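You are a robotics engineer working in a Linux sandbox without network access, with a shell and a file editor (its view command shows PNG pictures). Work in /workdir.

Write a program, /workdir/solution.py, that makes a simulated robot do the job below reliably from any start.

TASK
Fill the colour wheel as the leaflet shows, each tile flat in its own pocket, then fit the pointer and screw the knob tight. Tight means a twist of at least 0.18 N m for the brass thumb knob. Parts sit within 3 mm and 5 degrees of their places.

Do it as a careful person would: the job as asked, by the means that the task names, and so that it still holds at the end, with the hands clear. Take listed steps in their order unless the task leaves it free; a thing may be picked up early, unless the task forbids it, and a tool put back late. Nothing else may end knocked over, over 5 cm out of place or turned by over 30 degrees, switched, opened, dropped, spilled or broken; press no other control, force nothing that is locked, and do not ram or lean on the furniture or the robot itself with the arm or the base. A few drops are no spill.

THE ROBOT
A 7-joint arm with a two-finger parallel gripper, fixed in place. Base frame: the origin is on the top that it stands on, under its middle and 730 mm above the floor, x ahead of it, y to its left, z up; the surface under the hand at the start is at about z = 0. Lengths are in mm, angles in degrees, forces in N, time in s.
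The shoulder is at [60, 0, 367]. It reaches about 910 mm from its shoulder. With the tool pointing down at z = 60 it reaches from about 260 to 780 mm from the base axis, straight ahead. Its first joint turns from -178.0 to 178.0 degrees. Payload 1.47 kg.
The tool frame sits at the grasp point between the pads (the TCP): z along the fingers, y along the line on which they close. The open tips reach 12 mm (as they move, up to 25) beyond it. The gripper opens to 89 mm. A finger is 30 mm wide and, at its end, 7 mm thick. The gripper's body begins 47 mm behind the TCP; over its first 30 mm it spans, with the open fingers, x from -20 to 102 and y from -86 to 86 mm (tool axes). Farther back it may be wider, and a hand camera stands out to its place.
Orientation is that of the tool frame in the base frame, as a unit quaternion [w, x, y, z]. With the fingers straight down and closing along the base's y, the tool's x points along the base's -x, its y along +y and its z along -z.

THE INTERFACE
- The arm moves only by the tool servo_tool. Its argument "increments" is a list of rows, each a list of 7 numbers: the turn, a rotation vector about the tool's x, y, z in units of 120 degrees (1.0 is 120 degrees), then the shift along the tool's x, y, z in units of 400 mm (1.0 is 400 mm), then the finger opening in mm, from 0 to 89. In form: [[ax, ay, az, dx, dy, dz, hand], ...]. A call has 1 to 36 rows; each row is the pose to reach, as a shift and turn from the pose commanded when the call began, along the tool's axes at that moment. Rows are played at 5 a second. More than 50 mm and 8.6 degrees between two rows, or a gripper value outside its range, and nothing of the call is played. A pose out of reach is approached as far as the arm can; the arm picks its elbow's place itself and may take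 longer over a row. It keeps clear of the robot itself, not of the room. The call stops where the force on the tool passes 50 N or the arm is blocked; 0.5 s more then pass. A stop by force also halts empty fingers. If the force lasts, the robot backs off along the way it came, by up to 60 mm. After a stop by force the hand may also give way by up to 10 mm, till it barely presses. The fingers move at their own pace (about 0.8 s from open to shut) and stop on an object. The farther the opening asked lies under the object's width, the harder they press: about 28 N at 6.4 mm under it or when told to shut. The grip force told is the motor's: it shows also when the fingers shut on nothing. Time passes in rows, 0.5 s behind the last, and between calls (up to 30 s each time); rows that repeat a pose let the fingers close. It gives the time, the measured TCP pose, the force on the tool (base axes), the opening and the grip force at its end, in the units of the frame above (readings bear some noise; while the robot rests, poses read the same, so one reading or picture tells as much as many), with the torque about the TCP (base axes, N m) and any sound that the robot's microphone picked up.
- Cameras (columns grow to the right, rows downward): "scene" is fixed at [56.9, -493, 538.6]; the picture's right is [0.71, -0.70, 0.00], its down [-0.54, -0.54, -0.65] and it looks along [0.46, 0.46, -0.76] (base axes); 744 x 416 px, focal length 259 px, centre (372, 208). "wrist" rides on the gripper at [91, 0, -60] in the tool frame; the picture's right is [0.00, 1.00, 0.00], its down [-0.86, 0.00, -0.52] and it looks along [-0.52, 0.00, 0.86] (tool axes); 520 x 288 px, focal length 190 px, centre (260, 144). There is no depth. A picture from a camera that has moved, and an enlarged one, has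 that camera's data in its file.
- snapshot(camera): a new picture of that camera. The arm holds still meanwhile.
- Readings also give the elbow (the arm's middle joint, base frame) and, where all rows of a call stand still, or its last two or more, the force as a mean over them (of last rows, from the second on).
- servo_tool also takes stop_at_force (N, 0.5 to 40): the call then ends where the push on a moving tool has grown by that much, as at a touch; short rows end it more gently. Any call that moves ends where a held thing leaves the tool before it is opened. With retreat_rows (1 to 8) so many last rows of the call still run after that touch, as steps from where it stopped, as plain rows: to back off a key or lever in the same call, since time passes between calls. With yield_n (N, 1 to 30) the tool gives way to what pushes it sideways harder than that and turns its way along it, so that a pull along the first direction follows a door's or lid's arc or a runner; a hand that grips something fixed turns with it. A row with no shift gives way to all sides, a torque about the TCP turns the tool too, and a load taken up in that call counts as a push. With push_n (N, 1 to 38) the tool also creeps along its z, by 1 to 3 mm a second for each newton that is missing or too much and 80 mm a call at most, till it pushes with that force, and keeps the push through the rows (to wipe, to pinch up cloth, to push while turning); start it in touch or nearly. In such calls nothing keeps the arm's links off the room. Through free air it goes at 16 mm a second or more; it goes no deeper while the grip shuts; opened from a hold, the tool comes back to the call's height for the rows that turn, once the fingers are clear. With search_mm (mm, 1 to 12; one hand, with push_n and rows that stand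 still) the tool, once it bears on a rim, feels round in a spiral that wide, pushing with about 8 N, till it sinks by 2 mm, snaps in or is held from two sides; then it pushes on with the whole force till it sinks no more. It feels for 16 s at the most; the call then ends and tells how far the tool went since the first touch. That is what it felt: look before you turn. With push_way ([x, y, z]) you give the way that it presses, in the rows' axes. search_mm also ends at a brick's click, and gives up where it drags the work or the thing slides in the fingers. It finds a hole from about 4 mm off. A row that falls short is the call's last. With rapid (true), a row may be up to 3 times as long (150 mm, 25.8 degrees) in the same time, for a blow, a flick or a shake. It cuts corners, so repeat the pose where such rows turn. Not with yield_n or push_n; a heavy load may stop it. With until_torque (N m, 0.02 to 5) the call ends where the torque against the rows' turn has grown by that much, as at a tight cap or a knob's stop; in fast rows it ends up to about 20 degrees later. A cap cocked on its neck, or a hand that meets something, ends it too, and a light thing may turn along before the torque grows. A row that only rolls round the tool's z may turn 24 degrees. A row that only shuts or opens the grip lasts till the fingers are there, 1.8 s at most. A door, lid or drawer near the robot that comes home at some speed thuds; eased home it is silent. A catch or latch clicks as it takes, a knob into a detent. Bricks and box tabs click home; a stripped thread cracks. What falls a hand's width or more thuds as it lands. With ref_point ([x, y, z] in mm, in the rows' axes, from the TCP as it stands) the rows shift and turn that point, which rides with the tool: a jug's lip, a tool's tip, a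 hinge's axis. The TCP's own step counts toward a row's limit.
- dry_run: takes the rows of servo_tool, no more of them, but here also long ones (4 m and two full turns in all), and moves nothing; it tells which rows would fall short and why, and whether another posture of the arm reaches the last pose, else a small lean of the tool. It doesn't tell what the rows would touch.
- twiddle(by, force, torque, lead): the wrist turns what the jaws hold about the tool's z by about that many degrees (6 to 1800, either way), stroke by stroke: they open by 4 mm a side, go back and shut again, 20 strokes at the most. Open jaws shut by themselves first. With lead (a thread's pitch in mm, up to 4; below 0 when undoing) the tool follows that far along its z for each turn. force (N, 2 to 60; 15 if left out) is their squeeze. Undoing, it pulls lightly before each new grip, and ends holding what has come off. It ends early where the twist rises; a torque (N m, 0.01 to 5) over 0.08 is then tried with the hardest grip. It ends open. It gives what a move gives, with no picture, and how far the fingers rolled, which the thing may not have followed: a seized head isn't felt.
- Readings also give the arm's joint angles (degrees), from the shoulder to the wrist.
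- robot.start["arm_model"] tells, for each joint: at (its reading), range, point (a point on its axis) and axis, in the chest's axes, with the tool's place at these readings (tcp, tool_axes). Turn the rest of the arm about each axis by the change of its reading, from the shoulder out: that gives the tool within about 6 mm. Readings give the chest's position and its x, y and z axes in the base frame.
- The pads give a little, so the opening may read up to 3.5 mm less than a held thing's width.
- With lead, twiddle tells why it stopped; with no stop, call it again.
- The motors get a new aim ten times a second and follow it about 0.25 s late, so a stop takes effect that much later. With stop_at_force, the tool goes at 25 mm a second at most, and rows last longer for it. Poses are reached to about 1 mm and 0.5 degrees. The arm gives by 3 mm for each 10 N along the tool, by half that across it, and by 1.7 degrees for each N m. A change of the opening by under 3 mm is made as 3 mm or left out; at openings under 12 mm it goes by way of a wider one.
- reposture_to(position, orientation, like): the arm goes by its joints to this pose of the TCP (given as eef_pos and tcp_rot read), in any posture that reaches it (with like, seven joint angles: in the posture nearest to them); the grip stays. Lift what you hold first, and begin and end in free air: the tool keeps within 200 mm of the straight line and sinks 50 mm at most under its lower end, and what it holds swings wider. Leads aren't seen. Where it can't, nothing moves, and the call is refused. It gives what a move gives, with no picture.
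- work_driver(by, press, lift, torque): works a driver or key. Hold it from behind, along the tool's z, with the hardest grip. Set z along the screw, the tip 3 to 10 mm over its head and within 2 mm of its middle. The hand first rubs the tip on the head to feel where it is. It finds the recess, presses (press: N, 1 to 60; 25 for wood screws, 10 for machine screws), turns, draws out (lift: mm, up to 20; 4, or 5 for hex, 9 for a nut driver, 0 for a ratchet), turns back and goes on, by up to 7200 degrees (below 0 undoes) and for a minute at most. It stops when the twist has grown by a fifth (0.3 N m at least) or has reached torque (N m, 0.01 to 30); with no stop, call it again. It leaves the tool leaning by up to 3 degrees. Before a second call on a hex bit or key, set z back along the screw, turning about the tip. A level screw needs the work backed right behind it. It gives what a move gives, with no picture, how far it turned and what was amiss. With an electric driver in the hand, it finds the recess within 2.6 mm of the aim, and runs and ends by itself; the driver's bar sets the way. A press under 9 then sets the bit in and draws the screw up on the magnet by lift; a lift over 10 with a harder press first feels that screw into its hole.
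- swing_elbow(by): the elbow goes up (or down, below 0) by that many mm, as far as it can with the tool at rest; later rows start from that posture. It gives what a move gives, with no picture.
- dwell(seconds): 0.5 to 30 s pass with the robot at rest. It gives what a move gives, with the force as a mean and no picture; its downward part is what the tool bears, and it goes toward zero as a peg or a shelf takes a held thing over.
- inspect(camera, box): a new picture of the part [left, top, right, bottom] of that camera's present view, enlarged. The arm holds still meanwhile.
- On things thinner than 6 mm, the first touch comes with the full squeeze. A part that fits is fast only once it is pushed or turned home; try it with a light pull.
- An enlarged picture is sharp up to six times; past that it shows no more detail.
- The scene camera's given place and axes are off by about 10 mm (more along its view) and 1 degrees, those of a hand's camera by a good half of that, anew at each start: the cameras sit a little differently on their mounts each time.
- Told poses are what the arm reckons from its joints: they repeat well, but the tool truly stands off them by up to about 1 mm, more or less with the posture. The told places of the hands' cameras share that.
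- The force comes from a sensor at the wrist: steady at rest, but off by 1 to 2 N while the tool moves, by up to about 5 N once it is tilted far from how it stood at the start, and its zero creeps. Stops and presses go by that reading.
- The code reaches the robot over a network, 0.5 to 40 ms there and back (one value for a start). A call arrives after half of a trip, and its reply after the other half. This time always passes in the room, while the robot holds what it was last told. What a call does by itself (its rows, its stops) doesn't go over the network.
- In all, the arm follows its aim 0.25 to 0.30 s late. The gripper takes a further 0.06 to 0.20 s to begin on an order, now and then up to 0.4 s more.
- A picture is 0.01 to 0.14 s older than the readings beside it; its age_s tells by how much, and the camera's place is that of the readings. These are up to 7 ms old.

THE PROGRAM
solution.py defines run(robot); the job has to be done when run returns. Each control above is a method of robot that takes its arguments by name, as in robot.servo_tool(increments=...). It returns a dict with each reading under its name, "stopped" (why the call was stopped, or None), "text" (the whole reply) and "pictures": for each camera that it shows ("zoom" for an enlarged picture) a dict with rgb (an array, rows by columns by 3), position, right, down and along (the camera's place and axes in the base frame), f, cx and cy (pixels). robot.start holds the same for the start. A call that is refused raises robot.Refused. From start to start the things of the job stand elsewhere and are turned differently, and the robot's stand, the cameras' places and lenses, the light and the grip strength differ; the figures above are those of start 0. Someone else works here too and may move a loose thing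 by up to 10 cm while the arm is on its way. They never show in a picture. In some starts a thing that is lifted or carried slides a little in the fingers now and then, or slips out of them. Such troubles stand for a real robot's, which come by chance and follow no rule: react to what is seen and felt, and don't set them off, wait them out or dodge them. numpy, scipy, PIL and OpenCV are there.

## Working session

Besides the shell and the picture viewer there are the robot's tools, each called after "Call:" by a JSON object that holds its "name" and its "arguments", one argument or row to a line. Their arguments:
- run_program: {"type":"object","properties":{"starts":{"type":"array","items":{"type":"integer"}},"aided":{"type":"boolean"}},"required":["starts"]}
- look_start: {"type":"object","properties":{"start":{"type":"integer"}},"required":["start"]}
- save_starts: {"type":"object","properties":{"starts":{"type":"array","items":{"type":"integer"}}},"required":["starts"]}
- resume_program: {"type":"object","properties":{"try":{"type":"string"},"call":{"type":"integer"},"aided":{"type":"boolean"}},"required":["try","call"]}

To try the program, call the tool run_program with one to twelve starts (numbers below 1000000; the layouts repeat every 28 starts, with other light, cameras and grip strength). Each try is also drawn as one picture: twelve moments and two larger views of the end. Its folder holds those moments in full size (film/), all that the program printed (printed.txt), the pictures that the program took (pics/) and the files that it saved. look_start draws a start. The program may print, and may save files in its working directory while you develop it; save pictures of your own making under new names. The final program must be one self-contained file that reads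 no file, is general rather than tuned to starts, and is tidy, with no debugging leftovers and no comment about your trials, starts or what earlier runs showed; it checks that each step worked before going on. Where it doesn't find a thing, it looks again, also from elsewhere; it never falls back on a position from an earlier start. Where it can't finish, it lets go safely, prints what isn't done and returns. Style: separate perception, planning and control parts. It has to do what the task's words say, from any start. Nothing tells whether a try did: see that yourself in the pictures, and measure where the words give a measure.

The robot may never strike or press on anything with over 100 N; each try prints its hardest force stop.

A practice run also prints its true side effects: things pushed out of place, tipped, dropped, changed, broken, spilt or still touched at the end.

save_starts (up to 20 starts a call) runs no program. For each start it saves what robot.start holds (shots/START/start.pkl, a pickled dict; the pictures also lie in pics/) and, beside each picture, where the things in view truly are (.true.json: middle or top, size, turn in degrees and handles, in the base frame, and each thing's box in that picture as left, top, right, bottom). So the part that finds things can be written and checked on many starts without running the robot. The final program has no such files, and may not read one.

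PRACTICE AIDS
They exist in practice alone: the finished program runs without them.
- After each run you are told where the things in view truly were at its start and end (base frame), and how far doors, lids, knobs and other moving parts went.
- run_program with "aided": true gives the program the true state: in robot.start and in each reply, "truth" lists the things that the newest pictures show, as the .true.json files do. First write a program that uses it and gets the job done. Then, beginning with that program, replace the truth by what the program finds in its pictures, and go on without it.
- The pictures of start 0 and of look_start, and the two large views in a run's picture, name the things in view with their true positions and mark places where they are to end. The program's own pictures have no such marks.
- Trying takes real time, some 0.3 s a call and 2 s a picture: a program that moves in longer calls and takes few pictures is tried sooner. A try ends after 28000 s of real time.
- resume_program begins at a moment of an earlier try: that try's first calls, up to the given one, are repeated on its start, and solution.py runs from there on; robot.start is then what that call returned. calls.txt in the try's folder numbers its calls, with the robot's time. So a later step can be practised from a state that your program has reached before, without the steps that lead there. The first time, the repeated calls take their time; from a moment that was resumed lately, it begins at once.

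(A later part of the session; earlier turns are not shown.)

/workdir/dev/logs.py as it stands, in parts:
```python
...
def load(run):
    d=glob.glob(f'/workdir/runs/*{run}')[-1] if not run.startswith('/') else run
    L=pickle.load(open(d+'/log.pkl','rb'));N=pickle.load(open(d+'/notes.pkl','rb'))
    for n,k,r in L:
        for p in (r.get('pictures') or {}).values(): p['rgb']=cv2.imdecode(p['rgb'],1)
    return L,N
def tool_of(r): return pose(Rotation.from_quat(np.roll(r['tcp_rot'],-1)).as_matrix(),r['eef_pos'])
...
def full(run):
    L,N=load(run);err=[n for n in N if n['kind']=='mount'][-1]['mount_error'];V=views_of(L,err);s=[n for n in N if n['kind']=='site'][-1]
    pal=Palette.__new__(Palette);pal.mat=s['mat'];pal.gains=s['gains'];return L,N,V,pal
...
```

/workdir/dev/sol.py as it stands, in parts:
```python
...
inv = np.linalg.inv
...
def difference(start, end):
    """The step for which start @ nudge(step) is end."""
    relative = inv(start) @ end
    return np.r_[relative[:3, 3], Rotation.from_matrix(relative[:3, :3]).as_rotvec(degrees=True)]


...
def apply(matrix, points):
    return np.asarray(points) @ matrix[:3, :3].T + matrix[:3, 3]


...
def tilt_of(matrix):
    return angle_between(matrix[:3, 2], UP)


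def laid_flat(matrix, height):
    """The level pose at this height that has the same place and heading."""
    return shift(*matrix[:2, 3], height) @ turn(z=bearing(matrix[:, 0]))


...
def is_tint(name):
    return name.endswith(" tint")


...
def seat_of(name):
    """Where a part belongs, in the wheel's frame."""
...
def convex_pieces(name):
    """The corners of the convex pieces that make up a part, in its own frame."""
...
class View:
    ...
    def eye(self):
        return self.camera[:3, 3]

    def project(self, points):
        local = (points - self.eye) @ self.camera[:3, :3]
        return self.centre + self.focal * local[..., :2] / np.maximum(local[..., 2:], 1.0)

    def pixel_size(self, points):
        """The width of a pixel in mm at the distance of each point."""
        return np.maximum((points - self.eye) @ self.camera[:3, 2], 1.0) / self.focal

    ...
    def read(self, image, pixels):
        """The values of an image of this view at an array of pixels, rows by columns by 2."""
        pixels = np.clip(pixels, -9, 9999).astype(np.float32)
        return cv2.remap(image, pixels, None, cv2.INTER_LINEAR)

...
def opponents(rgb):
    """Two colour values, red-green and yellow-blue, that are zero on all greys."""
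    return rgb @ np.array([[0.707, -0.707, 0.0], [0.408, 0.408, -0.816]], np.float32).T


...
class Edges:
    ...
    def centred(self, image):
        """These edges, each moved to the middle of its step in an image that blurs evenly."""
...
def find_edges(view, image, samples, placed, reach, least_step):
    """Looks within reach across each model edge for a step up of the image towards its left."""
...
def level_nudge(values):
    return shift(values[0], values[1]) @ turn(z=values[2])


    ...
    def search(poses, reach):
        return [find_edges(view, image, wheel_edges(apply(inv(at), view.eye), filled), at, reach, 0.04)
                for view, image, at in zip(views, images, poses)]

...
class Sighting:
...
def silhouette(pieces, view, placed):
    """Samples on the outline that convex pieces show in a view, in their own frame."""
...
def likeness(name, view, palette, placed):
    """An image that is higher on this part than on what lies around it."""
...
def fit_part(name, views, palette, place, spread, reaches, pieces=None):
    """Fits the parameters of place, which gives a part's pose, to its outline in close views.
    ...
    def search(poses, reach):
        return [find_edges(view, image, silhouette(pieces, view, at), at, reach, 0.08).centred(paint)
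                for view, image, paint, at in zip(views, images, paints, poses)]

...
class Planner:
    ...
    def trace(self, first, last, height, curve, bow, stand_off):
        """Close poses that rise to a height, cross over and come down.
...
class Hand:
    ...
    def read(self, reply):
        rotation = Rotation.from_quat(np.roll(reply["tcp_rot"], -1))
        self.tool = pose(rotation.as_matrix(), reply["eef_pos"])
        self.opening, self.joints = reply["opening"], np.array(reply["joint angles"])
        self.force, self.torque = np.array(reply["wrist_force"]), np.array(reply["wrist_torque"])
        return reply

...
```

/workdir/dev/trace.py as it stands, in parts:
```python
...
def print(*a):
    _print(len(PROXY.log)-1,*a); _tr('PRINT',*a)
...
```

```bash
cd /workdir; cat dev/src/40_planning.py; ls runs | tail -30; cat dev/t57.py dev/t60.py dev/x_res.py dev/t59.py
```

```text
# ======================================================================================
# Planning: reach and clearance
# ======================================================================================

DOWNWARD = turn(x=180)
ROW_SHIFT, ROW_TURN = 45.0, 8.0
CRUISE_HEIGHT = 100.0      # the hand and its load travel above this, and so above all loose things
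BACK_OFF = 40.0            # the length of the straight way in to a grip and out of it
FINGER_GAP = 11.0          # the room beside each finger on the way in
NARROW_GAP = 3.5           # the same for a part that lies close to other things
TOOL_LEANS = (55, 45, 35, 20, 0)    # how far the tool may lean to set a part down, best first
REGRIP_COST = 45.0         # what it costs to set a part down and take it again


class Arm:
    """The arm's kinematics, for many poses at once."""

    def __init__(self, start):
        model = start["arm_model"]
        chest = pose(np.array(start["chest axes"]).T, start["chest position"])
        self.rest = np.array(model["at"])
        self.limits = np.array(model["range"])
        self.points = apply(chest, model["point"])
        self.axes = unit(np.array(model["axis"]) @ chest[:3, :3].T)
        self.tool = chest @ pose(np.array(model["tool_axes"]).T, model["tcp"])
        self.shoulder = self.points[0]

    def forward(self, joints):
        """The tool's pose and each joint's point and axis."""
        rotation, offset = np.eye(3)[None], np.zeros((len(joints), 3))
        points, axes = [], []
        for angle, point, axis in zip(np.radians(joints - self.rest).T, self.points, self.axes):
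            points.append(rotation @ point + offset)
            axes.append(np.broadcast_to(rotation @ axis, offset.shape))
            rotation = rotation @ Rotation.from_rotvec(angle[:, None] * axis).as_matrix()
            offset = points[-1] - rotation @ point
        moved = np.tile(np.eye(4), (len(joints), 1, 1))
        moved[:, :3, :3], moved[:, :3, 3] = rotation, offset
        return moved @ self.tool, np.stack(points, 1), np.stack(axes, 1)

    def inverse(self, tools):
        """Elbow-up joint angles for these poses, the joints' points, and which are reached."""
        polar = self.to_polar(tools)
        joints = np.tile([0.0, 20, 0, 120, 0, 40, 0], (len(tools), 1))
        joints[:, 0], joints[:, 6] = polar[:, 0], -polar[:, 3]
        upright = 1e-4 * np.array([0, 0, 1, 0, 0.5, 0, 0])
        for _ in range(30):
            reached, points, axes = self.forward(joints)
            turned = tools[:, :3, :3] @ reached[:, :3, :3].transpose(0, 2, 1)
            error = np.c_[(tools - reached)[:, :3, 3] / 300, Rotation.from_matrix(turned).as_rotvec()]
            effect = np.concatenate([np.cross(axes, reached[:, None, :3, 3] - points) / 300, axes], 2)
            step = np.linalg.solve(effect @ effect.transpose(0, 2, 1) + np.diag(upright + 2e-3),
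                                   effect @ error[..., None] - (upright * np.radians(joints))[..., None])
            step = np.degrees(step[..., 0])
            joints += step / np.maximum(1, np.abs(step).max(axis=1, keepdims=True) / 20)
            joints = np.clip(joints, self.limits[:, 0], self.limits[:, 1])
        return joints, points, norm(error, axis=1) < 0.004

    def strain(self, joints):
        """A cost that grows as the arm nears its limits, stretches out or twists."""
        base, _, roll, elbow, forearm, _, hand = np.abs(joints.T)
        return (np.maximum(base - 125, 0) + np.maximum(elbow - 172, 0) * 2 + np.maximum(38 - elbow, 0) * 2
                + np.maximum(-35 - joints[:, 1], 0) + np.maximum(8 - joints[:, 5], 0) * 0.8
                + np.maximum(hand - 110, 0) * 0.5 + hand * 0.02 + (roll + forearm) * 0.08)

    def to_polar(self, tools):
        """Bearing, radius and height about the shoulder, the hand's twist, and its lean."""
        offsets = tools[:, :2, 3] - self.shoulder[:2]
        bearings = bearing(offsets.T)
        local = Rotation.from_euler("z", -bearings[:, None], degrees=True).as_matrix() @ tools[:, :3, :3]
        lean = unit(np.cross(-UP, local[:, :, 2])) * angle_between(-UP, local[:, :, 2])[:, None]
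        upright = Rotation.from_rotvec(-lean, degrees=True).as_matrix() @ local
        return np.c_[bearings, norm(offsets, axis=1), tools[:, 2, 3],
                     bearing(upright[:, :, 0].T), lean[:, :2]]

    def from_polar(self, polar):
        around, radius, height, twist = polar[:, :4].T
        rotations = (Rotation.from_euler("z", around[:, None], degrees=True)
                     * Rotation.from_rotvec(np.c_[polar[:, 4:], 0 * around], degrees=True)
                     * Rotation.from_euler("z", twist[:, None], degrees=True))
        tools = np.tile(np.eye(4), (len(polar), 1, 1))
        tools[:, :3, :3] = rotations.as_matrix() @ DOWNWARD[:3, :3]
        tools[:, :3, 3] = np.c_[self.shoulder[0] + radius * np.cos(np.radians(around)),
                                self.shoulder[1] + radius * np.sin(np.radians(around)), height]
        return tools


@dataclass
class Solid:
    """A box about its pose whose sides are grown by a radius; with no width, a cylinder."""
    pose: np.ndarray
    half: tuple
    radius: float = 0.0

    def distance(self, points):
        beyond = np.abs((points - self.pose[:3, 3]) @ self.pose[:3, :3]) - self.half
        sideways = (norm(np.maximum(beyond[..., :2], 0), axis=-1)
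                    + np.minimum(beyond[..., :2].max(axis=-1), 0) - self.radius)
        return (np.hypot(np.maximum(sideways, 0), np.maximum(beyond[..., 2], 0))
                + np.minimum(np.maximum(sideways, beyond[..., 2]), 0))


def block(frame, xs, ys, zs):
    low, high = np.array([xs, ys, zs], float).T
    return Solid(frame @ shift(*(low + high) / 2), tuple((high - low) / 2))


def cylinder(frame, radius, bottom, top):
    return Solid(frame @ shift(z=(bottom + top) / 2), (0, 0, (top - bottom) / 2), radius)


TABLE = block(np.eye(4), (-2000, 2000), (-2000, 2000), (-100, 0))
COLUMN = cylinder(shift(60, 0), 78, 100, 440)       # the arm keeps its own links clear of this
ROBOT_STAND = [COLUMN, block(np.eye(4), (-140, 140), (-135, 225), (70, 104)), cylinder(np.eye(4), 112, 0, 75),
               cylinder(shift(-100, 190), 50, 100, 1000)]


def wheel_solids(wheel):
    return [cylinder(wheel, WHEEL_RADIUS, 0, WALL_TOP), cylinder(wheel, PILLAR_RADIUS, 0, PILLAR_TOP),
            cylinder(wheel, STUD_RADIUS, 0, STUD_TOP)]


def part_solids(name, placed, doubt=0.0):
    if name == "pointer":
        return [block(placed, (-BLADE_LENGTH, BLADE_LENGTH), (-7 - doubt, 7 + doubt), (0, BLADE_THICKNESS)),
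                cylinder(placed, HUB_RADIUS + doubt, 0, HUB_HEIGHT)]
    if name == "knob":
        return [cylinder(placed, KNOB_RADIUS + doubt, 0, KNOB_HEIGHT)]
    return [cylinder(placed, 22 + doubt, 0, TILE_THICKNESS), cylinder(placed, PEG_RADIUS + doubt, 0, PEG_TOP)]


def leaflet_solid(leaflet, mat):
    """The leaflet with its stand; if it has not been seen, all the space where it may be."""
    if leaflet is None:
        return block(mat @ shift(0, MAT_SIZE[1] / 2 + 15, -MAT_TOP) @ turn(x=LEAFLET_LEAN),
                     (-290, 290), (0, LEAFLET_SIZE[1] + 25), (-250, 0))
    half = LEAFLET_SIZE[0] / 2 + 5
    return block(leaflet, (-half, half), (-10, LEAFLET_SIZE[1] + 5), (-250, 4))


def mat_solids(mat):
    """The mat, and the space well beyond it, where walls and other desk things may stand."""
    x, y = np.array(MAT_SIZE) / 2
    far, up = 2000, (-100, 2000)
    solids = [block(mat, (-x, x), (-y, y), (-MAT_TOP, 0)), block(mat, (-far, far), (y + 210, far), up)]
    for end in (mat, mat @ np.diag([-1.0, 1, 1, 1])):
        solids += [block(end, (x + 260, far), (-far, far), up), block(end, (x + 80, far), (y + 90, far), (0, 200))]
    return solids


def steps_between(start, end, longest=ROW_SHIFT, widest=ROW_TURN):
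    """Poses along the straight way from start to end, no more than one row apart."""
    step = difference(start, end)
    count = int(np.ceil(max(norm(step[:3]) / longest, norm(step[3:]) / widest, 1e-3)))
    return [start @ nudge(step * k / count) for k in range(1, count + 1)]


def sight_room(target, directions):
    """How far the lines of sight that leave a target in these directions pass from the robot's stand."""
    heights = np.array([90.0, 110, 160, 220, 300])[:, None, None] - target[2]
    points = target + directions * heights / np.maximum(directions[:, 2:], 0.2)
    return np.min([solid.distance(points) for solid in ROBOT_STAND], axis=(0, 1))


@dataclass
class Grip:
    """A tool pose in a part's frame, and the width that the pads meet there.

    The part swings by the turn given, in the tool frame, as they shut. A steady grip can fit it.
    """
    pose: np.ndarray
    width: float
    cost: float
    steady: bool = False
    swing: tuple = (0, 0, 0)
    gap: float = FINGER_GAP

    @property
    def opening(self):
        return min(self.width + 2 * self.gap, WIDEST_OPENING)


def handle_grips(name):
    """The grips on a part's peg, hub or head, from all sides and at several pitches.

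    The knob is also taken from below, for when it lies on its head.
    """
    handle = handle_of(name)
    spins = (0, 180) if name == "pointer" else range(0, 360, 10)
    pitches = (0, 15, -15, 30, -30) + {"pointer": (), "knob": (45, 60, 75, 90)}.get(name, (-38, 45, 60, 75))
    for pitch, spin in itertools.product(pitches, spins):
        sine, cosine = np.sin(np.radians(pitch)), np.cos(np.radians(pitch))
        depth = (handle.finger_room - (15 - 10 * abs(sine)) * abs(sine)) / cosine if pitch < 60 else 0.0
        tool = (shift(z=handle.height) @ turn(z=spin) @ DOWNWARD @ turn(y=pitch)
                @ shift(10 * sine, 0, max(depth, 6.0) - finger_tip(handle.width)))
        steady = abs(pitch) <= (0 if name == "knob" else 30)
        yield Grip(tool, handle.width, 0.4 * abs(pitch) + 3 * steady * max(abs(pitch) - 15, 0), steady)
        if name == "knob" and 30 <= pitch <= 60:
            yield Grip(shift(z=KNOB_HEIGHT) @ DOWNWARD @ tool, handle.width, 0.4 * (180 - pitch))


def plate_grips(name):
    """The grips on a tile that lies on its peg or on an edge.

    Held by its two faces, it can be turned over. Held across its rim, it can at least be moved.
    """
    outline = plate_outline(name) + (0, 0, TILE_THICKNESS / 2)
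    for point, skew, roll in itertools.product(sample_outline(outline, 8.0)[0], (0, 12, 24), (90, -90)):
        depth = min(norm(point[:2]) - PEG_RADIUS - 1.5, 13.0)
        tool = (shift(*point) @ turn(z=bearing(point)) @ shift(-depth) @ turn(y=skew - 90) @ turn(z=roll)
                @ shift(z=-finger_tip(TILE_THICKNESS)))
        yield Grip(tool, TILE_THICKNESS, skew + 13 - depth, swing=(skew * np.sign(roll), 0, 0))
    inner, (outer, side, _) = outline[:, 0].min(), outline.max(axis=0)
    spans = [(outline[outline[:, 1].argmax(), 0], 2 * side, 0), ((inner + outer) / 2, outer - inner, 90)]
    for (middle, width, spin), roll, pitch, depth in itertools.product(spans, (0, 180), range(0, 360, 15), (2, 8)):
        tool = (shift(middle, 0, TILE_THICKNESS / 2) @ turn(z=spin + roll) @ turn(y=pitch)
                @ shift(z=depth - finger_tip(width)))
        yield Grip(tool, width, 2 * REGRIP_COST - 3 * depth)


@dataclass
class Load:
    """The part in the hand: its grip, its pose in the tool frame, and its seat in the wheel's frame."""
    name: str
    grip: Grip
    held: np.ndarray
    seat: np.ndarray = None


class Planner:
    """Chooses poses and routes that the arm reaches and that keep clear of the given solids."""

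    def __init__(self, arm):
        self.arm = arm

    def assess(self, tools, spheres, solids):
        """For each tool pose: the room between each solid and the spheres or the arm, and the strain."""
        joints, points, reached = self.arm.inverse(tools)
        centres = spheres[:, :3] @ tools[:, :3, :3].transpose(0, 2, 1) + tools[:, None, :3, 3]
        shoulder, elbow, wrist = points[:, 1], points[:, 3], points[:, 4]
        links = [(shoulder + 3 * elbow) / 4, elbow, (elbow + wrist) / 2, (elbow + 3 * wrist) / 4, wrist, points[:, 6]]
        centres = np.concatenate([centres, np.stack(links, 1)], 1)
        radii = np.r_[spheres[:, 3], 70, 90, 55, 55, 55, 55]
        rooms = np.stack([solid.distance(centres) - radii for solid in solids], 1)
        rooms[:, [solid is COLUMN for solid in solids], len(spheres):] = np.inf
        return rooms.min(axis=2), np.where(reached, self.arm.strain(joints), np.inf)

    def viewpoint(self, mount, target, distance, slant, others, twist, spheres, solids):
        """A tool pose that shows the target above the fingers.

        The line of sight is about slant off the vertical and keeps away from the other directions.
        """
        sight = (mount @ turn(x=12))[:3, 2]
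        leans = [(0, 0)] + [point[:2] for lean in (12, 24, 36, 48) for point in ring(lean, count=8)]
        offset = np.asarray(target[:2]) - self.arm.shoulder[:2]
        polar = np.array([(bearing(offset), 1, 0, spin, *lean)
                          for spin in np.arange(-120, 121, 15) for lean in leans])
        costs, poses = [], []
        for scale in (1.0, 1.3, 1.7):
            tools = self.arm.from_polar(polar)
            backwards = -tools[:, :3, :3] @ sight
            tools[:, :3, 3] = target + backwards * distance * scale - tools[:, :3, :3] @ mount[:3, 3]
            crowding = sum(np.maximum(slant + 5 - angle_between(backwards, other), 0) for other in others)
            poses.append(tools)
            costs.append(np.abs(angle_between(backwards, UP) - slant) + 2 * crowding
                         + 2 * np.maximum(35 - sight_room(target, backwards), 0)
                         + 0.5 * norm(polar[:, 4:], axis=1) + 40 * (scale - 1)
                         + 0.15 * np.abs(self.arm.to_polar(tools)[:, 3] - twist))
        poses, costs = np.concatenate(poses), np.concatenate(costs)
        best, best_cost = None, np.inf
        for batch in np.array_split(np.argsort(costs), 20):
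            if costs[batch[0]] >= best_cost:
                break
            rooms, strain = self.assess(poses[batch], spheres, solids)
            totals = np.where(rooms.min(axis=1) > 15, costs[batch] + strain, np.inf)
            if totals.min() < best_cost:
                best, best_cost = poses[batch[totals.argmin()]], totals.min()
        if best is None:
            raise Setback(f"no pose to look at {np.round(target)} from")
        return best

    def work_cost(self, tools, opening, solids, rise=5):
        """What it costs to work at each of these poses, drawn back from it, and raised above it."""
        stations = np.concatenate([tools, tools @ shift(z=-BACK_OFF), shift(z=rise) @ tools])
        rooms, strain = self.assess(stations, hand_spheres(opening), solids)
        costs = np.where(rooms.min(axis=1) > 1, strain + np.maximum(10 - rooms, 0).sum(axis=1), np.inf)
        return costs.reshape(3, -1).max(axis=0)

    def choose_grip(self, name, part, seats, solids, tried, gap=FINGER_GAP):
        """The best grip on a part, and the seat it serves: None if it needs a second grip.

        Tool poses that were tried before are shunned, and make one more regrip less welcome.
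        """
        grips = plate_grips(name) if is_toppled(name, part) else handle_grips(name)
        grips = [replace(grip, gap=gap) for grip in grips if (part @ grip.pose)[2, 2] < -0.3]
        if not grips:
            raise Setback(f"the {name} lies upside down")
        poses, openings, picking, steady = (np.array([getattr(grip, field) for grip in grips])
                                            for field in ("pose", "opening", "cost", "steady"))
        tools = part @ poses
        for opening in set(openings):
            picking[openings == opening] += self.work_cost(tools[openings == opening], opening, solids)
        for tool in tried:
            if norm(tool[:3, 3] - part[:3, 3]) < 60:
                picking += 0.4 * np.maximum(50 - angle_between(tools[:, :3, 0], tool[:3, 0]), 0)
        if not np.isfinite(picking).any():
            if gap > NARROW_GAP:
                return self.choose_grip(name, part, seats, solids, tried, NARROW_GAP)
            raise Setback(f"no grip on the {name} is in reach")
        placing = np.full((len(seats) + 1, len(grips)), np.inf)
        placing[-1] = REGRIP_COST * (10 if name == "pointer" else 1 + len(tried))
        for row, seat in enumerate(seats if steady.any() else ()):
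            placing[row, steady] = self.work_cost(seat @ poses[steady], grips[0].width + FINGER_GAP, solids, rise=70)
        seat, grip = np.unravel_index((picking + placing).argmin(), placing.shape)
        return grips[grip], (*seats, None)[seat]

    def choose_rest(self, load, near, mat, solids):
        """A pose on a free patch of the mat where a load can be set down and taken again.

        It stands as upright there as the grip allows.
        """
        corners, fingers = np.vstack(convex_pieces(load.name)), load.held[2, :3]
        axis = unit(np.cross(fingers, -UP - 0.01 * load.held[0, :3]))
        standing = [solid for solid in solids if solid.pose[2, 3] > MAT_TOP]
        for tool_lean in TOOL_LEANS:
            lean = turn(*axis * max(angle_between(fingers, -UP) - tool_lean, 0))
            lean = shift(z=-apply(lean, corners)[:, 2].min()) @ lean
            reach = norm(corners[:, :2], axis=1).max() + (12 if tilt_of(lean) < 1 else 40)
            spots = level_grid((0, 0), 420, 20, 0).reshape(-1, 3)
            spots = apply(mat, spots[(np.abs(spots[:, :2]) < np.array(MAT_SIZE) / 2 - reach).all(axis=1)])
            room = np.min([solid.distance(spots + 5 * UP) for solid in standing], axis=0)
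            radius = norm(spots[:, :2] - self.arm.shoulder[:2], axis=1)
            costs = (3 * np.maximum(reach - room, 0) + 0.2 * np.maximum(np.abs(radius - 450) - 130, 0)
                     + 0.01 * norm(spots - near, axis=1))
            choices = list(itertools.product(np.argsort(costs)[:25], range(0, 360, 30)))
            rests = np.array([shift(*spots[spot]) @ turn(z=spin) @ lean for spot, spin in choices])
            totals = self.work_cost(rests @ inv(load.held), load.grip.opening, solids)
            if np.isfinite(totals).any():
                return rests[np.argmin(totals + [costs[spot] for spot, _ in choices])]
        raise Setback(f"no place to set the {load.name} down")

    def route(self, start, goal, spheres, solids):
        """The rows of a short way from start to goal, at cruising height and clear of the solids."""
        first, last = self.arm.to_polar(np.array([start, goal]))
        cruise = CRUISE_HEIGHT + max((spheres[:, 3] - spheres[:, :3] @ end[2, :3]).max() for end in (start, goal))
        top = max(first[2], last[2], cruise)
        heights = sorted({cruise, top, top + 40, top + 100, max(top, 340)})
        shapes = itertools.product(heights, (0, 0.5, 1), (0, 80, -80), (0, 70))
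        routes = [self.trace(first, last, *shape) for shape in shapes]
        lengths = [np.r_[0, np.cumsum(norm(np.diff(route[:, :3, 3], axis=0), axis=1))] for route in routes]
        effort = [length[-1] + 3 * route[:, 2, 3].max() for length, route in zip(lengths, routes)]
        best, least_lack = None, 8.0
        for index in np.argsort(effort, kind="stable"):
            route, length = routes[index], lengths[index][:, None]
            rooms, strain = self.assess(route, spheres, solids)
            wanted = np.minimum(rooms[0] + 0.1 * length, rooms[-1] + 0.1 * (length[-1] - length))
            lack = np.max(np.minimum(wanted, 12) - 2 - rooms) if np.isfinite(strain[1:]).all() else np.inf
            if lack < least_lack:
                best, least_lack = route, lack
            if lack <= 0:
                break
        if best is None:
            raise Setback(f"no clear way to {np.round(goal[:3, 3])}")
        return self.thin_out(best)

    def trace(self, first, last, height, curve, bow, stand_off):
        """Close poses that rise to a height, cross over and come down.

        The crossing is straight at curve 0 and goes round the arm's base at 1, bowed outwards by bow.
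        An end near the base is left or reached from stand_off farther out.
        """
        lifted, arrived = first.copy(), last.copy()
        for end in (lifted, arrived):
            end[1] += stand_off * (end[1] < 330)
            end[2] = max(end[2], height)
        ends = self.arm.from_polar(np.array([lifted, arrived]))
        count = int(max(apart(*ends)[0] / 12, np.abs(arrived - lifted)[[0, 3, 4, 5]].sum() / 2.5)) + 2
        part = np.linspace(0, 1, count)[:, None]
        across = lifted + (arrived - lifted) * part
        straight = self.arm.to_polar(ends[0] + (ends[1] - ends[0]) * part[..., None])
        straight[:, 0] = np.unwrap(straight[:, 0], period=360)
        if abs(straight[-1, 0] - arrived[0]) > 180:
            curve = 1
        across[:, :2] = curve * across[:, :2] + (1 - curve) * straight[:, :2]
        across[:, 1] += bow * np.sin(np.pi * part[:, 0]) * min(1, count / 15)
        rise = np.linspace(first, lifted, int(norm(lifted - first) / 12) + 2)
        fall = np.linspace(arrived, last, int(norm(last - arrived) / 12) + 2)
        return self.arm.from_polar(np.vstack([rise, across, fall]))

    @staticmethod
    def thin_out(route):
        """Keeps poses a row apart, and the doubled ones that mark the corners."""
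        rows = [route[0]]
        for here, onward in zip(route[1:], route[2:]):
            distance, angle = apart(rows[-1], onward)
            corner = max(apart(here, onward)) < 1e-3 and max(apart(rows[-1], here)) > 1e-3
            if distance > ROW_SHIFT or angle > ROW_TURN or corner:
                rows += [here] * (2 if corner else 1)
        return rows[1:] + [route[-1]]


025_start10
025_start2
025_start5
025_start7
026_start13
026_start16
026_start17
026_start4
027_start58
027_start60
027_start61
027_start63
027_start65
027_start66
027_start67
027_start69
028_start63
029_start63
030_start70
030_start71
030_start72
030_start73
030_start74
030_start75
030_start77
030_start78
030_start79
030_start81
030_start83
030_start93
from logs import *
# t57.py cols run:calls ... : full picture with the notes' outlines
ims=[]
for a in sys.argv[2:]:
    run,calls=a.split(':');L,N,V,pal=full(run)
    for c in map(int,calls.split(',')):
        v=V[c];sc=1.5;im=(255*(bgr(v,sc)/255.)**0.75).astype('u1')
        for n in N:
            if n['call']==c and n['kind'] in('held','seated','pre'):
                dots(im,v,sil(n['name'],v,n['pose']),(0,255,0),sc,0.9)
                if n['kind']=='seated': dots(im,v,sil(n['name'],v,n['guess']),(0,0,255),sc,0.7)
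        cv2.putText(im,f'{run[-2:]}:{c}',(5,20),0,0.7,(0,255,0),2);ims.append(im)
mont(ims,int(sys.argv[1]))
from logs import *
ims=[]
for a in sys.argv[2:]:
    run,calls=a.split(':');L,N,V,pal=full(run)
    for c in map(int,calls.split(',')):
        v=V[c];sc=1.5;im=(255*(bgr(v,sc)/255.)**0.75).astype('u1')
        n=[n for n in N if n['call']==c and n['kind']=='wheel'][-1]
        for h in N:
            if h['call']==c and h['kind']=='held': v=v.without(convex_pieces(h['name']),h['pose'])
        e=wall_search([v],n['fitted'])([n['pose']],1.2)[0]
        P=apply(n['pose'],wheel_edges(apply(inv(n['pose']),v.eye),n['fitted'])[0]);P=P[v.shows(v.project(P)[None])[0]]
        dots(im,v,P,(0,0,255),sc,2);ok=np.abs(e.errors(n['pose']))<0.6
        dots(im,v,apply(n['pose'],e.points[ok]),(0,255,0),sc,2)
        cv2.putText(im,f'{run[-2:]}:{c} {n["share"]:.2f}',(5,20),0,0.7,(0,255,0),2);ims.append(im)
mont(ims,int(sys.argv[1]))
_run0=run
def run(robot):
    import glob,os
    t=robot.start['time_s'];found=None
    for d in sorted(glob.glob('/workdir/runs/*'))[::-1]:
        if not os.path.exists(d+'/calls.txt'): continue
        T={int(l.split()[0]):float(l.split()[1]) for l in open(d+'/calls.txt') if l[:1].isdigit()}
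        for p in glob.glob(d+'/ck_*'):
            if abs(T.get(int(os.path.basename(p).split('_')[1]),-9)-t)<0.11: found=p
        if found: break
    print('resume',found)
    job=_unck(found,robot);job.planner=Planner(job.arm);job.survey=lambda:None
    if 'pointer' in job.site.fitted:
        def complete():
            if 'knob' not in job.site.fitted: job.persist(job.fit,'knob')
            job.persist(job.tighten);job.persist(job.review)
        job.complete=complete
    global _ck,Job
    _ck=lambda *a:None
    J=Job;Job=lambda r:job
    _run0(robot)
from logs import *
rows=pickle.load(open('touch.pkl','rb'));out=[]
for d in sorted(glob.glob('/workdir/runs/027_start*')+glob.glob('/workdir/runs/030_start*')):
    N=pickle.load(open(d+'/notes.pkl','rb'));R=[r for r in rows if r['run']==d[-11:]]
    last=max(r['c'] for r in R)+8
    for r in R:
        if not r['first'] or sum(x['name']==r['name'] for x in R)>1: continue
        S=[n for n in N if n['kind']=='seated' and n['name']==r['name'] and n['call']>last]
        if not S: continue
        o=difference(S[0]['guess'],S[0]['pose']);tx=unit(r['toolx']);ty=np.array([-tx[1],tx[0]])
        out.append((r['pitch'],is_tint(r['name']),r['h'],o[:2]@tx,o[:2]@ty,o[0],o[1],o[5],tx[0],tx[1],len(r['pr']),o[2]))
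A=np.array(out,float);print(len(A))
for p in (0,15):
  for t in (0,1):
    for lab,m in (('free',A[:,2]<2.5),('rub',A[:,2]>=2.5)):
        B=A[(abs(A[:,0]-p)<1)&(A[:,1]==t)&m]
        if len(B): print(p,'tint' if t else 'hue',lab,len(B),'h,toolx,tooly,rad,tan,yaw',B[:,2:8].mean(0),B[:,2:8].std(0))
for t in (0,1):
  for lab,m in (('cam out',A[:,8]>.7),('cam in',A[:,8]<-.7),('side',abs(A[:,8])<=.7)):
    B=A[(A[:,1]==t)&m];print('tint' if t else 'hue',lab,len(B),'rub %.2f'%(B[:,2]>=2.5).mean(),'multi %.2f'%(B[:,10]>1).mean(),'toolx,tooly',B[:,3:5].mean(0),'h free',B[B[:,2]<2.5,2].mean().round(2))
```

```bash
cd /workdir; grep -n -A32 "measure green " runs/030_start71/trace.txt | head -45; echo; grep -A26 "measure green " runs/030_start75/trace.txt | head -40; cat dev/t58.py
```

```text
44:92 t163 measure green 2 [  71.6  -184.04   11.27] yaw -54.50 tilt 0.22 0.99
45-92 t163  grip green w 14.00 swing 0 pitch 15.00 [-86. 187.  50.   2.  -0.  15.] [  3. 470.  73. -17.   5.  14.]
46-94 t167  pre [-0.71  0.43  0.38  0.28  0.15  0.16] 0.99
47-96 t171  picked 13.70 [ 0.  -0.8 -0.4]
48-98 t177  held 1 [ 0.75 -0.48 -0.34  0.25  0.42  0.95] 0.47
49-98 t177  held 4 [-5.16  2.65 -3.31  6.55 11.96 -2.58] 0.97
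50-98 t177  wheel [ 0.37  0.38 -0.12 -0.01  0.06 -0.02] 0.80
51-101 t181  held 1 [ 0.72 -0.59  0.13 -0.11 -0.21 -0.12] 0.97
52-101 t181  wheel [-0.34 -0.02  0.19 -0.06 -0.02 -0.05] 0.85
53-103 t185  touch green [-0.49 -0.49  3.28 -0.26 -0.04  0.02] 13.70
54-105 t188  press 0.00 1.10
55-107 t191  press 0.80 1.60
56-109 t196  press 1.60 1.10
57-111 t202  press 2.40 0.20
58-113 t203  held 1 [-0.05  0.67  0.07 -0.16 -0.32  0.14] 0.72
59-113 t203  held 4 [ 1.45  0.1   1.83 -1.58 -3.01  0.9 ] 0.84
60-113 t203  wheel [ 1.25  1.35  0.1  -0.03 -0.02 -0.06] 0.87
61-115 t208  touch green [ 0.29  0.45  3.06  0.01 -0.04 -0.07] 13.70
62-117 t210  press 0.00 1.50
63-119 t214  press 0.80 0.50
64-121 t219  press 1.60 0.10
65-123 t225  press 2.40 -0.20
66-125 t226  held 1 [-0.03  0.32  0.05 -0.12 -0.22  0.45] 0.78
67-125 t226  held 4 [ 1.81 -0.32  3.09 -0.78 -1.42  1.22] 0.82
68-125 t226  wheel [-0.2   0.19  0.13 -0.06 -0.03 -0.03] 0.84
69-127 t231  touch green [-0.91 -0.18  1.08  0.27  0.32  0.07] 14.00
70-131 t235  let go
71-132 t235  wheel [ 0.28  0.15  0.56 -0.09  0.01  0.1 ] 0.79
72-132 t235  seated green [ 1.3  -0.7   0.41  1.24  0.08  0.16] 0.82
73-132 t235 FITTED green
74-137 t243 measure violet 2 [370.04 211.62   7.34] yaw 179.16 tilt 14.73 0.98
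75-137 t243  grip violet w 14.00 swing 0 pitch 15.00 [ 35. 370.  45.  12. -13.   4.] [ 12. 319.  73.  -7.   2.  15.]
76-139 t246  pre [ 0.22 -0.24  0.27  0.12 -0.11  0.05] 0.96
--
228:382 t657 measure green tint 2 [ 324.21 -168.3    13.93] yaw -41.25 tilt 1.06 1.00
229-382 t657  grip green tint w 14.00 swing 0 pitch 15.00 [-33. 315.  53.  -9.   2.  15.] [  1. 423.  73.  14.  -4.  15.]
230-384 t661  pre [ 0.58  0.01 -0.09  0.05  0.09  0.  ] 0.93
231-386 t666  picked 14.00 [-0.7 -0.8  0.1]
232-388 t669  held 1 [-0.61  0.2  -0.05  0.    0.59  0.06] 0.85
233-388 t669  wheel [-0.11 -0.31  0.52 -0.06  0.04  0.38] 0.84
234-391 t673  held 1 [ 0.21 -0.05 -0.17 -0.   -0.12 -0.01] 0.85
235-391 t673  wheel [ 0.16  0.26  0.65  0.08 -0.06 -0.33] 0.77
236-393 t678  touch green tint [ 0.64 -0.26  0.86 -0.21  0.08 -0.33] 14.00
237-397 t682  let go
238-398 t682  wheel [-0.24  0.11  0.68  0.04  0.04 -0.06] 0.69

96 t172 measure green 2 [ 181.53 -129.47   11.41] yaw -9.88 tilt 0.57 0.99
96 t172  grip green w 14.00 swing 0 pitch 15.00 [-47. 180.  50.   7.  -2.  15.] [ 49. 454.  73. -19.   5.  14.]
98 t176  pre [-0.07  1.4   0.28  0.25  0.27  0.08] 0.99
100 t180  picked 13.60 [0.  0.  0.3]
102 t186  held 1 [-0.11  2.01  0.36  0.28  0.49 -1.12] 0.93
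102 t186  wheel [-1.35  0.73  0.21 -0.16  0.19  0.13] 0.88
105 t190  held 1 [0.27 0.18 0.08 0.12 0.21 0.1 ] 0.93
105 t190  wheel [ 0.   -0.04  0.42 -0.17  0.17 -0.14] 0.82
107 t194  touch green [0.44 0.03 4.65 0.07 0.11 0.09] 13.60
109 t196  press 0.00 2.80
113 t200  let go
114 t200  wheel [-0.1   0.17  0.46 -0.16  0.21  0.02] 0.88
114 t200  seated green [ 1.27 -0.15  0.1  -0.1  -0.48  0.67] 0.74
114 t200 FITTED green
118 t206 measure violet 2 [135.25 450.32  11.51] yaw 138.06 tilt 19.09 0.97
118 t206  grip violet w 14.00 swing 0 pitch 15.00 [ 82. 457.  49. -63.  -6.   6.] [ 59. 302.  73.   0.  -0.  15.]
120 t210  pre [ 0.26 -1.06  0.46  0.04 -0.21  0.32] 1.00
122 t215  picked 13.60 [ 0.  -0.1  0.2]
124 t218  held 1 [ 1.82 -0.69  0.03  0.47 -0.27  0.83] 0.71
124 t218  held 4 [ 0.51 -1.65  2.43  3.75 -2.18  0.41] 0.71
124 t218  wheel [ 0.27 -1.19 -0.14 -0.17 -0.04 -0.05] 0.96
127 t222  held 1 [ 0.07 -0.05  0.04  0.42 -0.25  0.56] 0.75
127 t222  held 4 [-0.5  -0.92  1.3   1.61 -0.98  0.75] 0.89
127 t222  wheel [ 0.08 -0.1   0.13 -0.27 -0.04  0.05] 0.93
129 t226  touch violet [ 0.28  0.25  4.86  0.21 -0.2  -0.05] 13.60
131 t228  press 0.00 2.90
135 t232  let go
--
412 t725 measure green tint 2 [347.48  61.15  12.57] yaw 3.23 tilt 0.61 1.00
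412 t725  grip green tint w 14.00 swing 0 pitch 15.00 [ 12. 296.  52.  -9.   2.  15.] [ 47. 405.  73.  12.  -3.  15.]
414 t729  pre [1.3  0.6  0.48 0.03 0.3  0.05] 1.00
416 t734  picked 14.00 [ 0.4 -0.1 -0.2]
418 t737  held 1 [ 0.12  0.92  0.09  0.   -0.29 -0.29] 0.66
418 t737  held 4 [1.37 0.84 1.5  0.   0.24 0.59] 0.78
418 t737  wheel [-2.56 -0.22  0.06 -0.07  0.08  0.15] 0.92
421 t741  held 1 [-0.02  0.49 -0.21 -0.   -0.15 -0.48] 0.80
421 t741  held 4 [-0.99  0.72 -0.98 -0.   -0.12 -0.38] 0.88
421 t741  wheel [ 0.26 -0.23  0.24 -0.14  0.05 -0.14] 0.66
423 t746  touch green tint [ 0.49  0.    1.24 -0.02 -0.04  0.01] 14.00
427 t750  let go
from logs import *
import os
rows=[]
for d in sorted(glob.glob('/workdir/runs/027_start*')+glob.glob('/workdir/runs/030_start*')):
    L=pickle.load(open(d+'/log.pkl','rb'));N=pickle.load(open(d+'/notes.pkl','rb'));tr=open(d+'/trace.txt').read().split('\n')
    pitch=0;first=True
    for j,l in enumerate(tr):
        if '  grip ' in l: pitch=float(re.search(r'pitch (\S+)',l).group(1));first=True
        if '  touch ' in l and 'knob' not in l and 'pointer' not in l:
            c=int(l.split()[0]);name=re.search(r'touch (.*?) \[',l).group(1);v=np.array(re.search(r'\[(.*?)\]',l).group(1).split(),float)
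            held=[n for n in N if n['kind']=='held' and n['call']<=c][-1]['held']
            r=L[c][2];r0=L[c-1][2];T=tool_of(r);P=T@held
            F=np.subtract(r['wrist_force'],r0['wrist_force']);M=np.subtract(r['wrist_torque'],r0['wrist_torque'])*1000
            M=M+np.cross(T[:3,3]-P[:3,3],F);Fp=P[:3,:3].T@F;Mp=P[:3,:3].T@M
            pr=[];k=j+1
            while ' press ' in tr[k]: pr.append(float(tr[k].split()[-1]));k+=1
            se=[n for n in N if n['kind']=='seated' and n['call']>c][0]
            rows.append(dict(run=d[-11:],c=c,name=name,pitch=pitch,first=first,h=v[2],F=Fp,cp=np.array([-Mp[1],Mp[0]])/max(Fp[2],.5),pr=pr,toolx=(P[:3,:3].T@T[:3,0])[:2],off=difference(se['guess'],se['pose']),share=se['share'],stop=r['stopped']));first=False
pickle.dump(rows,open('touch.pkl','wb'))
print(len(rows))
for p in (0,15,30):
    R=[r for r in rows if r['first'] and abs(r['pitch']-p)<1];print(p,len(R),sum(r['h']>2.5 for r in R),'in-pocket h',np.percentile([r['h'] for r in R if r['h']<2.5] or [0],(0,10,50,90,100)))
for r in rows:
    if r['h']>1.2 or not r['first']: print(r['run'][-2:],r['c'],r['name'],'p%d'%r['pitch'],'' if r['first'] else 'again','h%.1f'%r['h'],r['F'].round(1),'cp',r['cp'].round(),'tx',r['toolx'].round(1),r['pr'],r['off'][:2].round(1))
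```

```bash
cd /workdir/dev; python t57.py 2 030_start75:105,127,421 030_start71:101
```

```text
(no output)
```

View /workdir/dev/a.png

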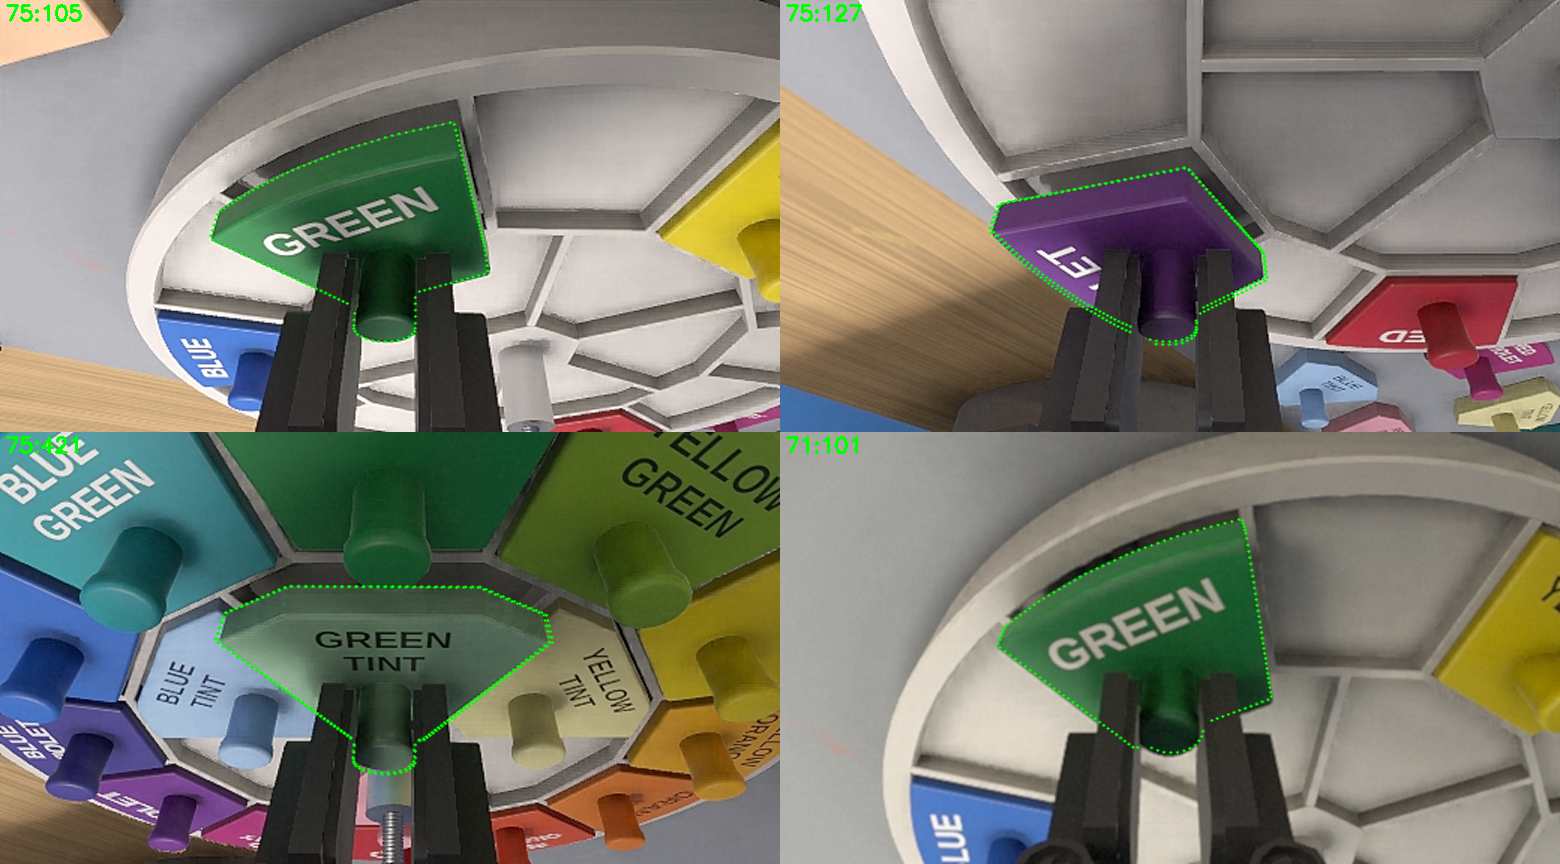

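```bash
cd /workdir/dev; cat > t61.py <<'E'
from logs import *
rows=[]
for d in sorted(glob.glob('/workdir/runs/027_start*')+glob.glob('/workdir/runs/030_start*')):
    L=pickle.load(open(d+'/log.pkl','rb'));N=pickle.load(open(d+'/notes.pkl','rb'));tr=open(d+'/trace.txt').read().split('\n')
    T=[]
    for j,l in enumerate(tr):
        if '  grip ' in l: pitch=float(re.search(r'pitch (\S+)',l).group(1));first=True
        if '  picked ' in l: cp=int(l.split()[0])
        if '  touch ' in l and 'knob' not in l and 'pointer' not in l:
            c=int(l.split()[0]);name=re.search(r'touch (.*?) \[',l).group(1);v=np.array(re.search(r'\[(.*?)\]',l).group(1).split(),float)
            H=[n for n in N if n['kind']=='held' and cp<=n['call']<=c]
            pre=[n for n in N if n['kind']=='pre' and n['call']<=c][-1];me=[n for n in N if n['kind']=='measure' and n['call']<=c][-1]
            W=[n for n in N if n['kind']=='wheel' and n['call']<=c][-1]
            Tt=tool_of(L[c][2]);Tp=tool_of(L[cp][2])
            nx=[n for n in N if n['kind']=='held' and n['call']>c]
            pr=[];k=j+1
            while ' press ' in tr[k]: pr.append(float(tr[k].split()[-1]));k+=1
            T.append(dict(run=d[-11:],c=c,cp=cp,name=name,pitch=pitch,first=first,v=v,pr=pr,held0=H[0]['guess'],H=H,pre=pre,me=me,W=W,Tt=Tt,Tp=Tp,pic=W['call']));first=False
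    last=max(r['c'] for r in T)+8
    for r in T:
        S=[n for n in N if n['kind']=='seated' and n['name']==r['name'] and n['call']>last]
        r['only']=sum(x['name']==r['name'] for x in T)==1
        r['off']=difference(S[0]['guess'],S[0]['pose']) if S else None
    rows+=T
pickle.dump(rows,open('touch2.pkl','wb'))
E
python t61.py; cat > t62.py <<'E'
from logs import *
rows=pickle.load(open('touch2.pkl','rb'))
R=[r for r in rows if r['first'] and r['only'] and not r['pr'] and tilt_of(r['pre']['pose'])<3 and r['pre']['pose'][2,3]<17]
for t in (0,1):
    A=[]
    for r in R:
        if is_tint(r['name'])!=t: continue
        used=r['H'][-1]['held']
        hw=r['W']['pose']@seat_of(r['name']); 
        zw=hw[2,3]-34
        z_pick=(r['Tt']@r['held0'])[2,3]-34
        z_mat=z_pick-(r['pre']['pose'][2,3]-12)
        A.append((r['v'][2],zw,r['v'][2]+zw,z_pick,z_mat,r['pre']['pose'][2,3]-12,r['me']['pose'][2,3]-12,r['pitch']))
    A=np.array(A);print('tint' if t else 'hue',len(A),'h, wheel dz, h told, h pick, h mat, pre z, meas z');print(np.median(A,0));print(1.48*np.median(abs(A-np.median(A,0)),0));print(np.corrcoef(A.T)[0])
E
python t62.py
```

```text
hue 110 h, wheel dz, h told, h pick, h mat, pre z, meas z
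[-0.21  0.38  0.19  0.21  0.1   0.14  0.06  0.  ]
[0.4  0.25 0.38 0.37 0.36 0.41 0.54 0.  ]
[ 1.   -0.16  0.93  0.74  0.1   0.02  0.03  0.18]
tint 90 h, wheel dz, h told, h pick, h mat, pre z, meas z
[ 1.02  0.64  1.63  1.74 -0.    1.75  1.78 15.  ]
[0.44 0.18 0.29 0.43 0.29 0.32 0.46 0.  ]
[ 1.   -0.54  0.92 -0.05 -0.22  0.21  0.21 -0.17]
```

```bash
cd /workdir/dev; python - <<'E'
import json
for t in json.load(open('/workdir/shots/0/pics/000_scene.true.json'))['things'][:22]: print({k:v for k,v in t.items() if k!='box'})
E
cat > t63.py <<'E'
from logs import *
rows=pickle.load(open('touch2.pkl','rb'));out=[]
for run in sorted({r['run'] for r in rows})[::2]:
    L,N,V,pal=full(run)
    for r in rows:
        if r['run']!=run or not(r['first'] and r['only'] and tilt_of(r['pre']['pose'])<3 and r['pre']['pose'][2,3]<17 and r['me']['share']>.9): continue
        c=r['me']['call'];cs=[i for i in V if i<=c][-2:]+[r['pre']['call']];name=r['name'];item=[]
        g=laid_flat(r['me']['pose'],12)
        for i in cs:
            v=V[i]
            try:
                P,s=fit_part(name,[v],pal,lambda st:g@level_nudge(st),(3,3,3),(4,2,1.2))
            except Setback: continue
            if s<.7: continue
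            e=find_edges(v,likeness(name,v,pal,P),silhouette(convex_pieces(name),v,P),P,1.5,.08).centred(opponents(v.rgb*pal.gains))
            def err(pts,at):
                w=apply(at,pts);return np.sum((v.project(w)-e.pixels)*e.normals,1)*v.pixel_size(w)
            e0=err(e.points,g);G=np.array([(err(e.points+.01*a,g)-e0)/.01 for a in np.eye(3)]).T
            item.append((e.points,e0,G,apply(inv(g),v.eye)))
        if len(item)==3: out.append((run,name,item))
pickle.dump(out,open('shape.pkl','wb'));print(len(out))
E
time python t63.py
```

```text
{'name': 'colour wheel base', 'centre': [420.0, -59.0, 51.0], 'size': [270.0, 270.0, 77.0], 'yaw': 136.0, 'tilt': 0, 'foot_top_z': [12.0, 89.0]}
{'name': 'yellow tile', 'centre': [481.0, 230.0, 25.0], 'size': [61.0, 47.0, 25.0], 'yaw': 122.0, 'tilt': 0, 'foot_top_z': [12.0, 37.0]}
{'name': 'yellow orange tile', 'centre': [229.0, -289.0, 25.0], 'size': [61.0, 47.0, 25.0], 'yaw': 115.0, 'tilt': 0, 'foot_top_z': [12.0, 37.0]}
{'name': 'orange tile', 'centre': [578.0, 384.0, 25.0], 'size': [61.0, 47.0, 25.0], 'yaw': 56.0, 'tilt': 0, 'foot_top_z': [12.0, 37.0]}
{'name': 'red orange tile', 'centre': [800.0, 220.0, 19.0], 'size': [61.0, 47.0, 25.0], 'yaw': -69.0, 'tilt': 16, 'foot_top_z': [-1.0, 38.0]}
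{'name': 'red tile', 'centre': [510.0, 127.0, 25.0], 'size': [61.0, 47.0, 25.0], 'yaw': -134.0, 'tilt': 0, 'foot_top_z': [12.0, 37.0]}
{'name': 'red violet tile', 'centre': [235.0, -148.0, 25.0], 'size': [61.0, 47.0, 25.0], 'yaw': -121.0, 'tilt': 0, 'foot_top_z': [12.0, 37.0]}
{'name': 'violet tile', 'centre': [270.0, 128.0, 13.0], 'size': [61.0, 47.0, 25.0], 'yaw': 56.0, 'tilt': 0, 'foot_top_z': [0.0, 25.0]}
{'name': 'blue violet tile', 'centre': [720.0, 324.0, 13.0], 'size': [61.0, 47.0, 25.0], 'yaw': 28.0, 'tilt': 0, 'foot_top_z': [0.0, 25.0]}
{'name': 'blue tile', 'centre': [578.0, 195.0, 25.0], 'size': [61.0, 47.0, 25.0], 'yaw': -121.0, 'tilt': 0, 'foot_top_z': [12.0, 37.0]}
{'name': 'blue green tile', 'centre': [253.0, -400.0, 25.0], 'size': [61.0, 47.0, 25.0], 'yaw': -111.0, 'tilt': 0, 'foot_top_z': [12.0, 37.0]}
{'name': 'green tile', 'centre': [40.0, -226.0, 25.0], 'size': [61.0, 47.0, 25.0], 'yaw': -145.0, 'tilt': 0, 'foot_top_z': [12.0, 37.0]}
{'name': 'yellow green tile', 'centre': [91.0, -370.0, 21.0], 'size': [61.0, 47.0, 25.0], 'yaw': -162.0, 'tilt': 16, 'foot_top_z': [-1.0, 44.0]}
{'name': 'yellow tint tile', 'centre': [163.0, -214.0, 25.0], 'size': [71.0, 54.0, 25.0], 'yaw': -148.0, 'tilt': 0, 'foot_top_z': [12.0, 37.0]}
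{'name': 'orange tint tile', 'centre': [566.0, 70.0, 25.0], 'size': [71.0, 54.0, 25.0], 'yaw': -148.0, 'tilt': 0, 'foot_top_z': [12.0, 37.0]}
{'name': 'red tint tile', 'centre': [105.0, -154.0, 25.0], 'size': [71.0, 54.0, 25.0], 'yaw': -135.0, 'tilt': 0, 'foot_top_z': [12.0, 37.0]}
111
real	0m28.880s
user	0m27.231s
sys	0m1.820s
```

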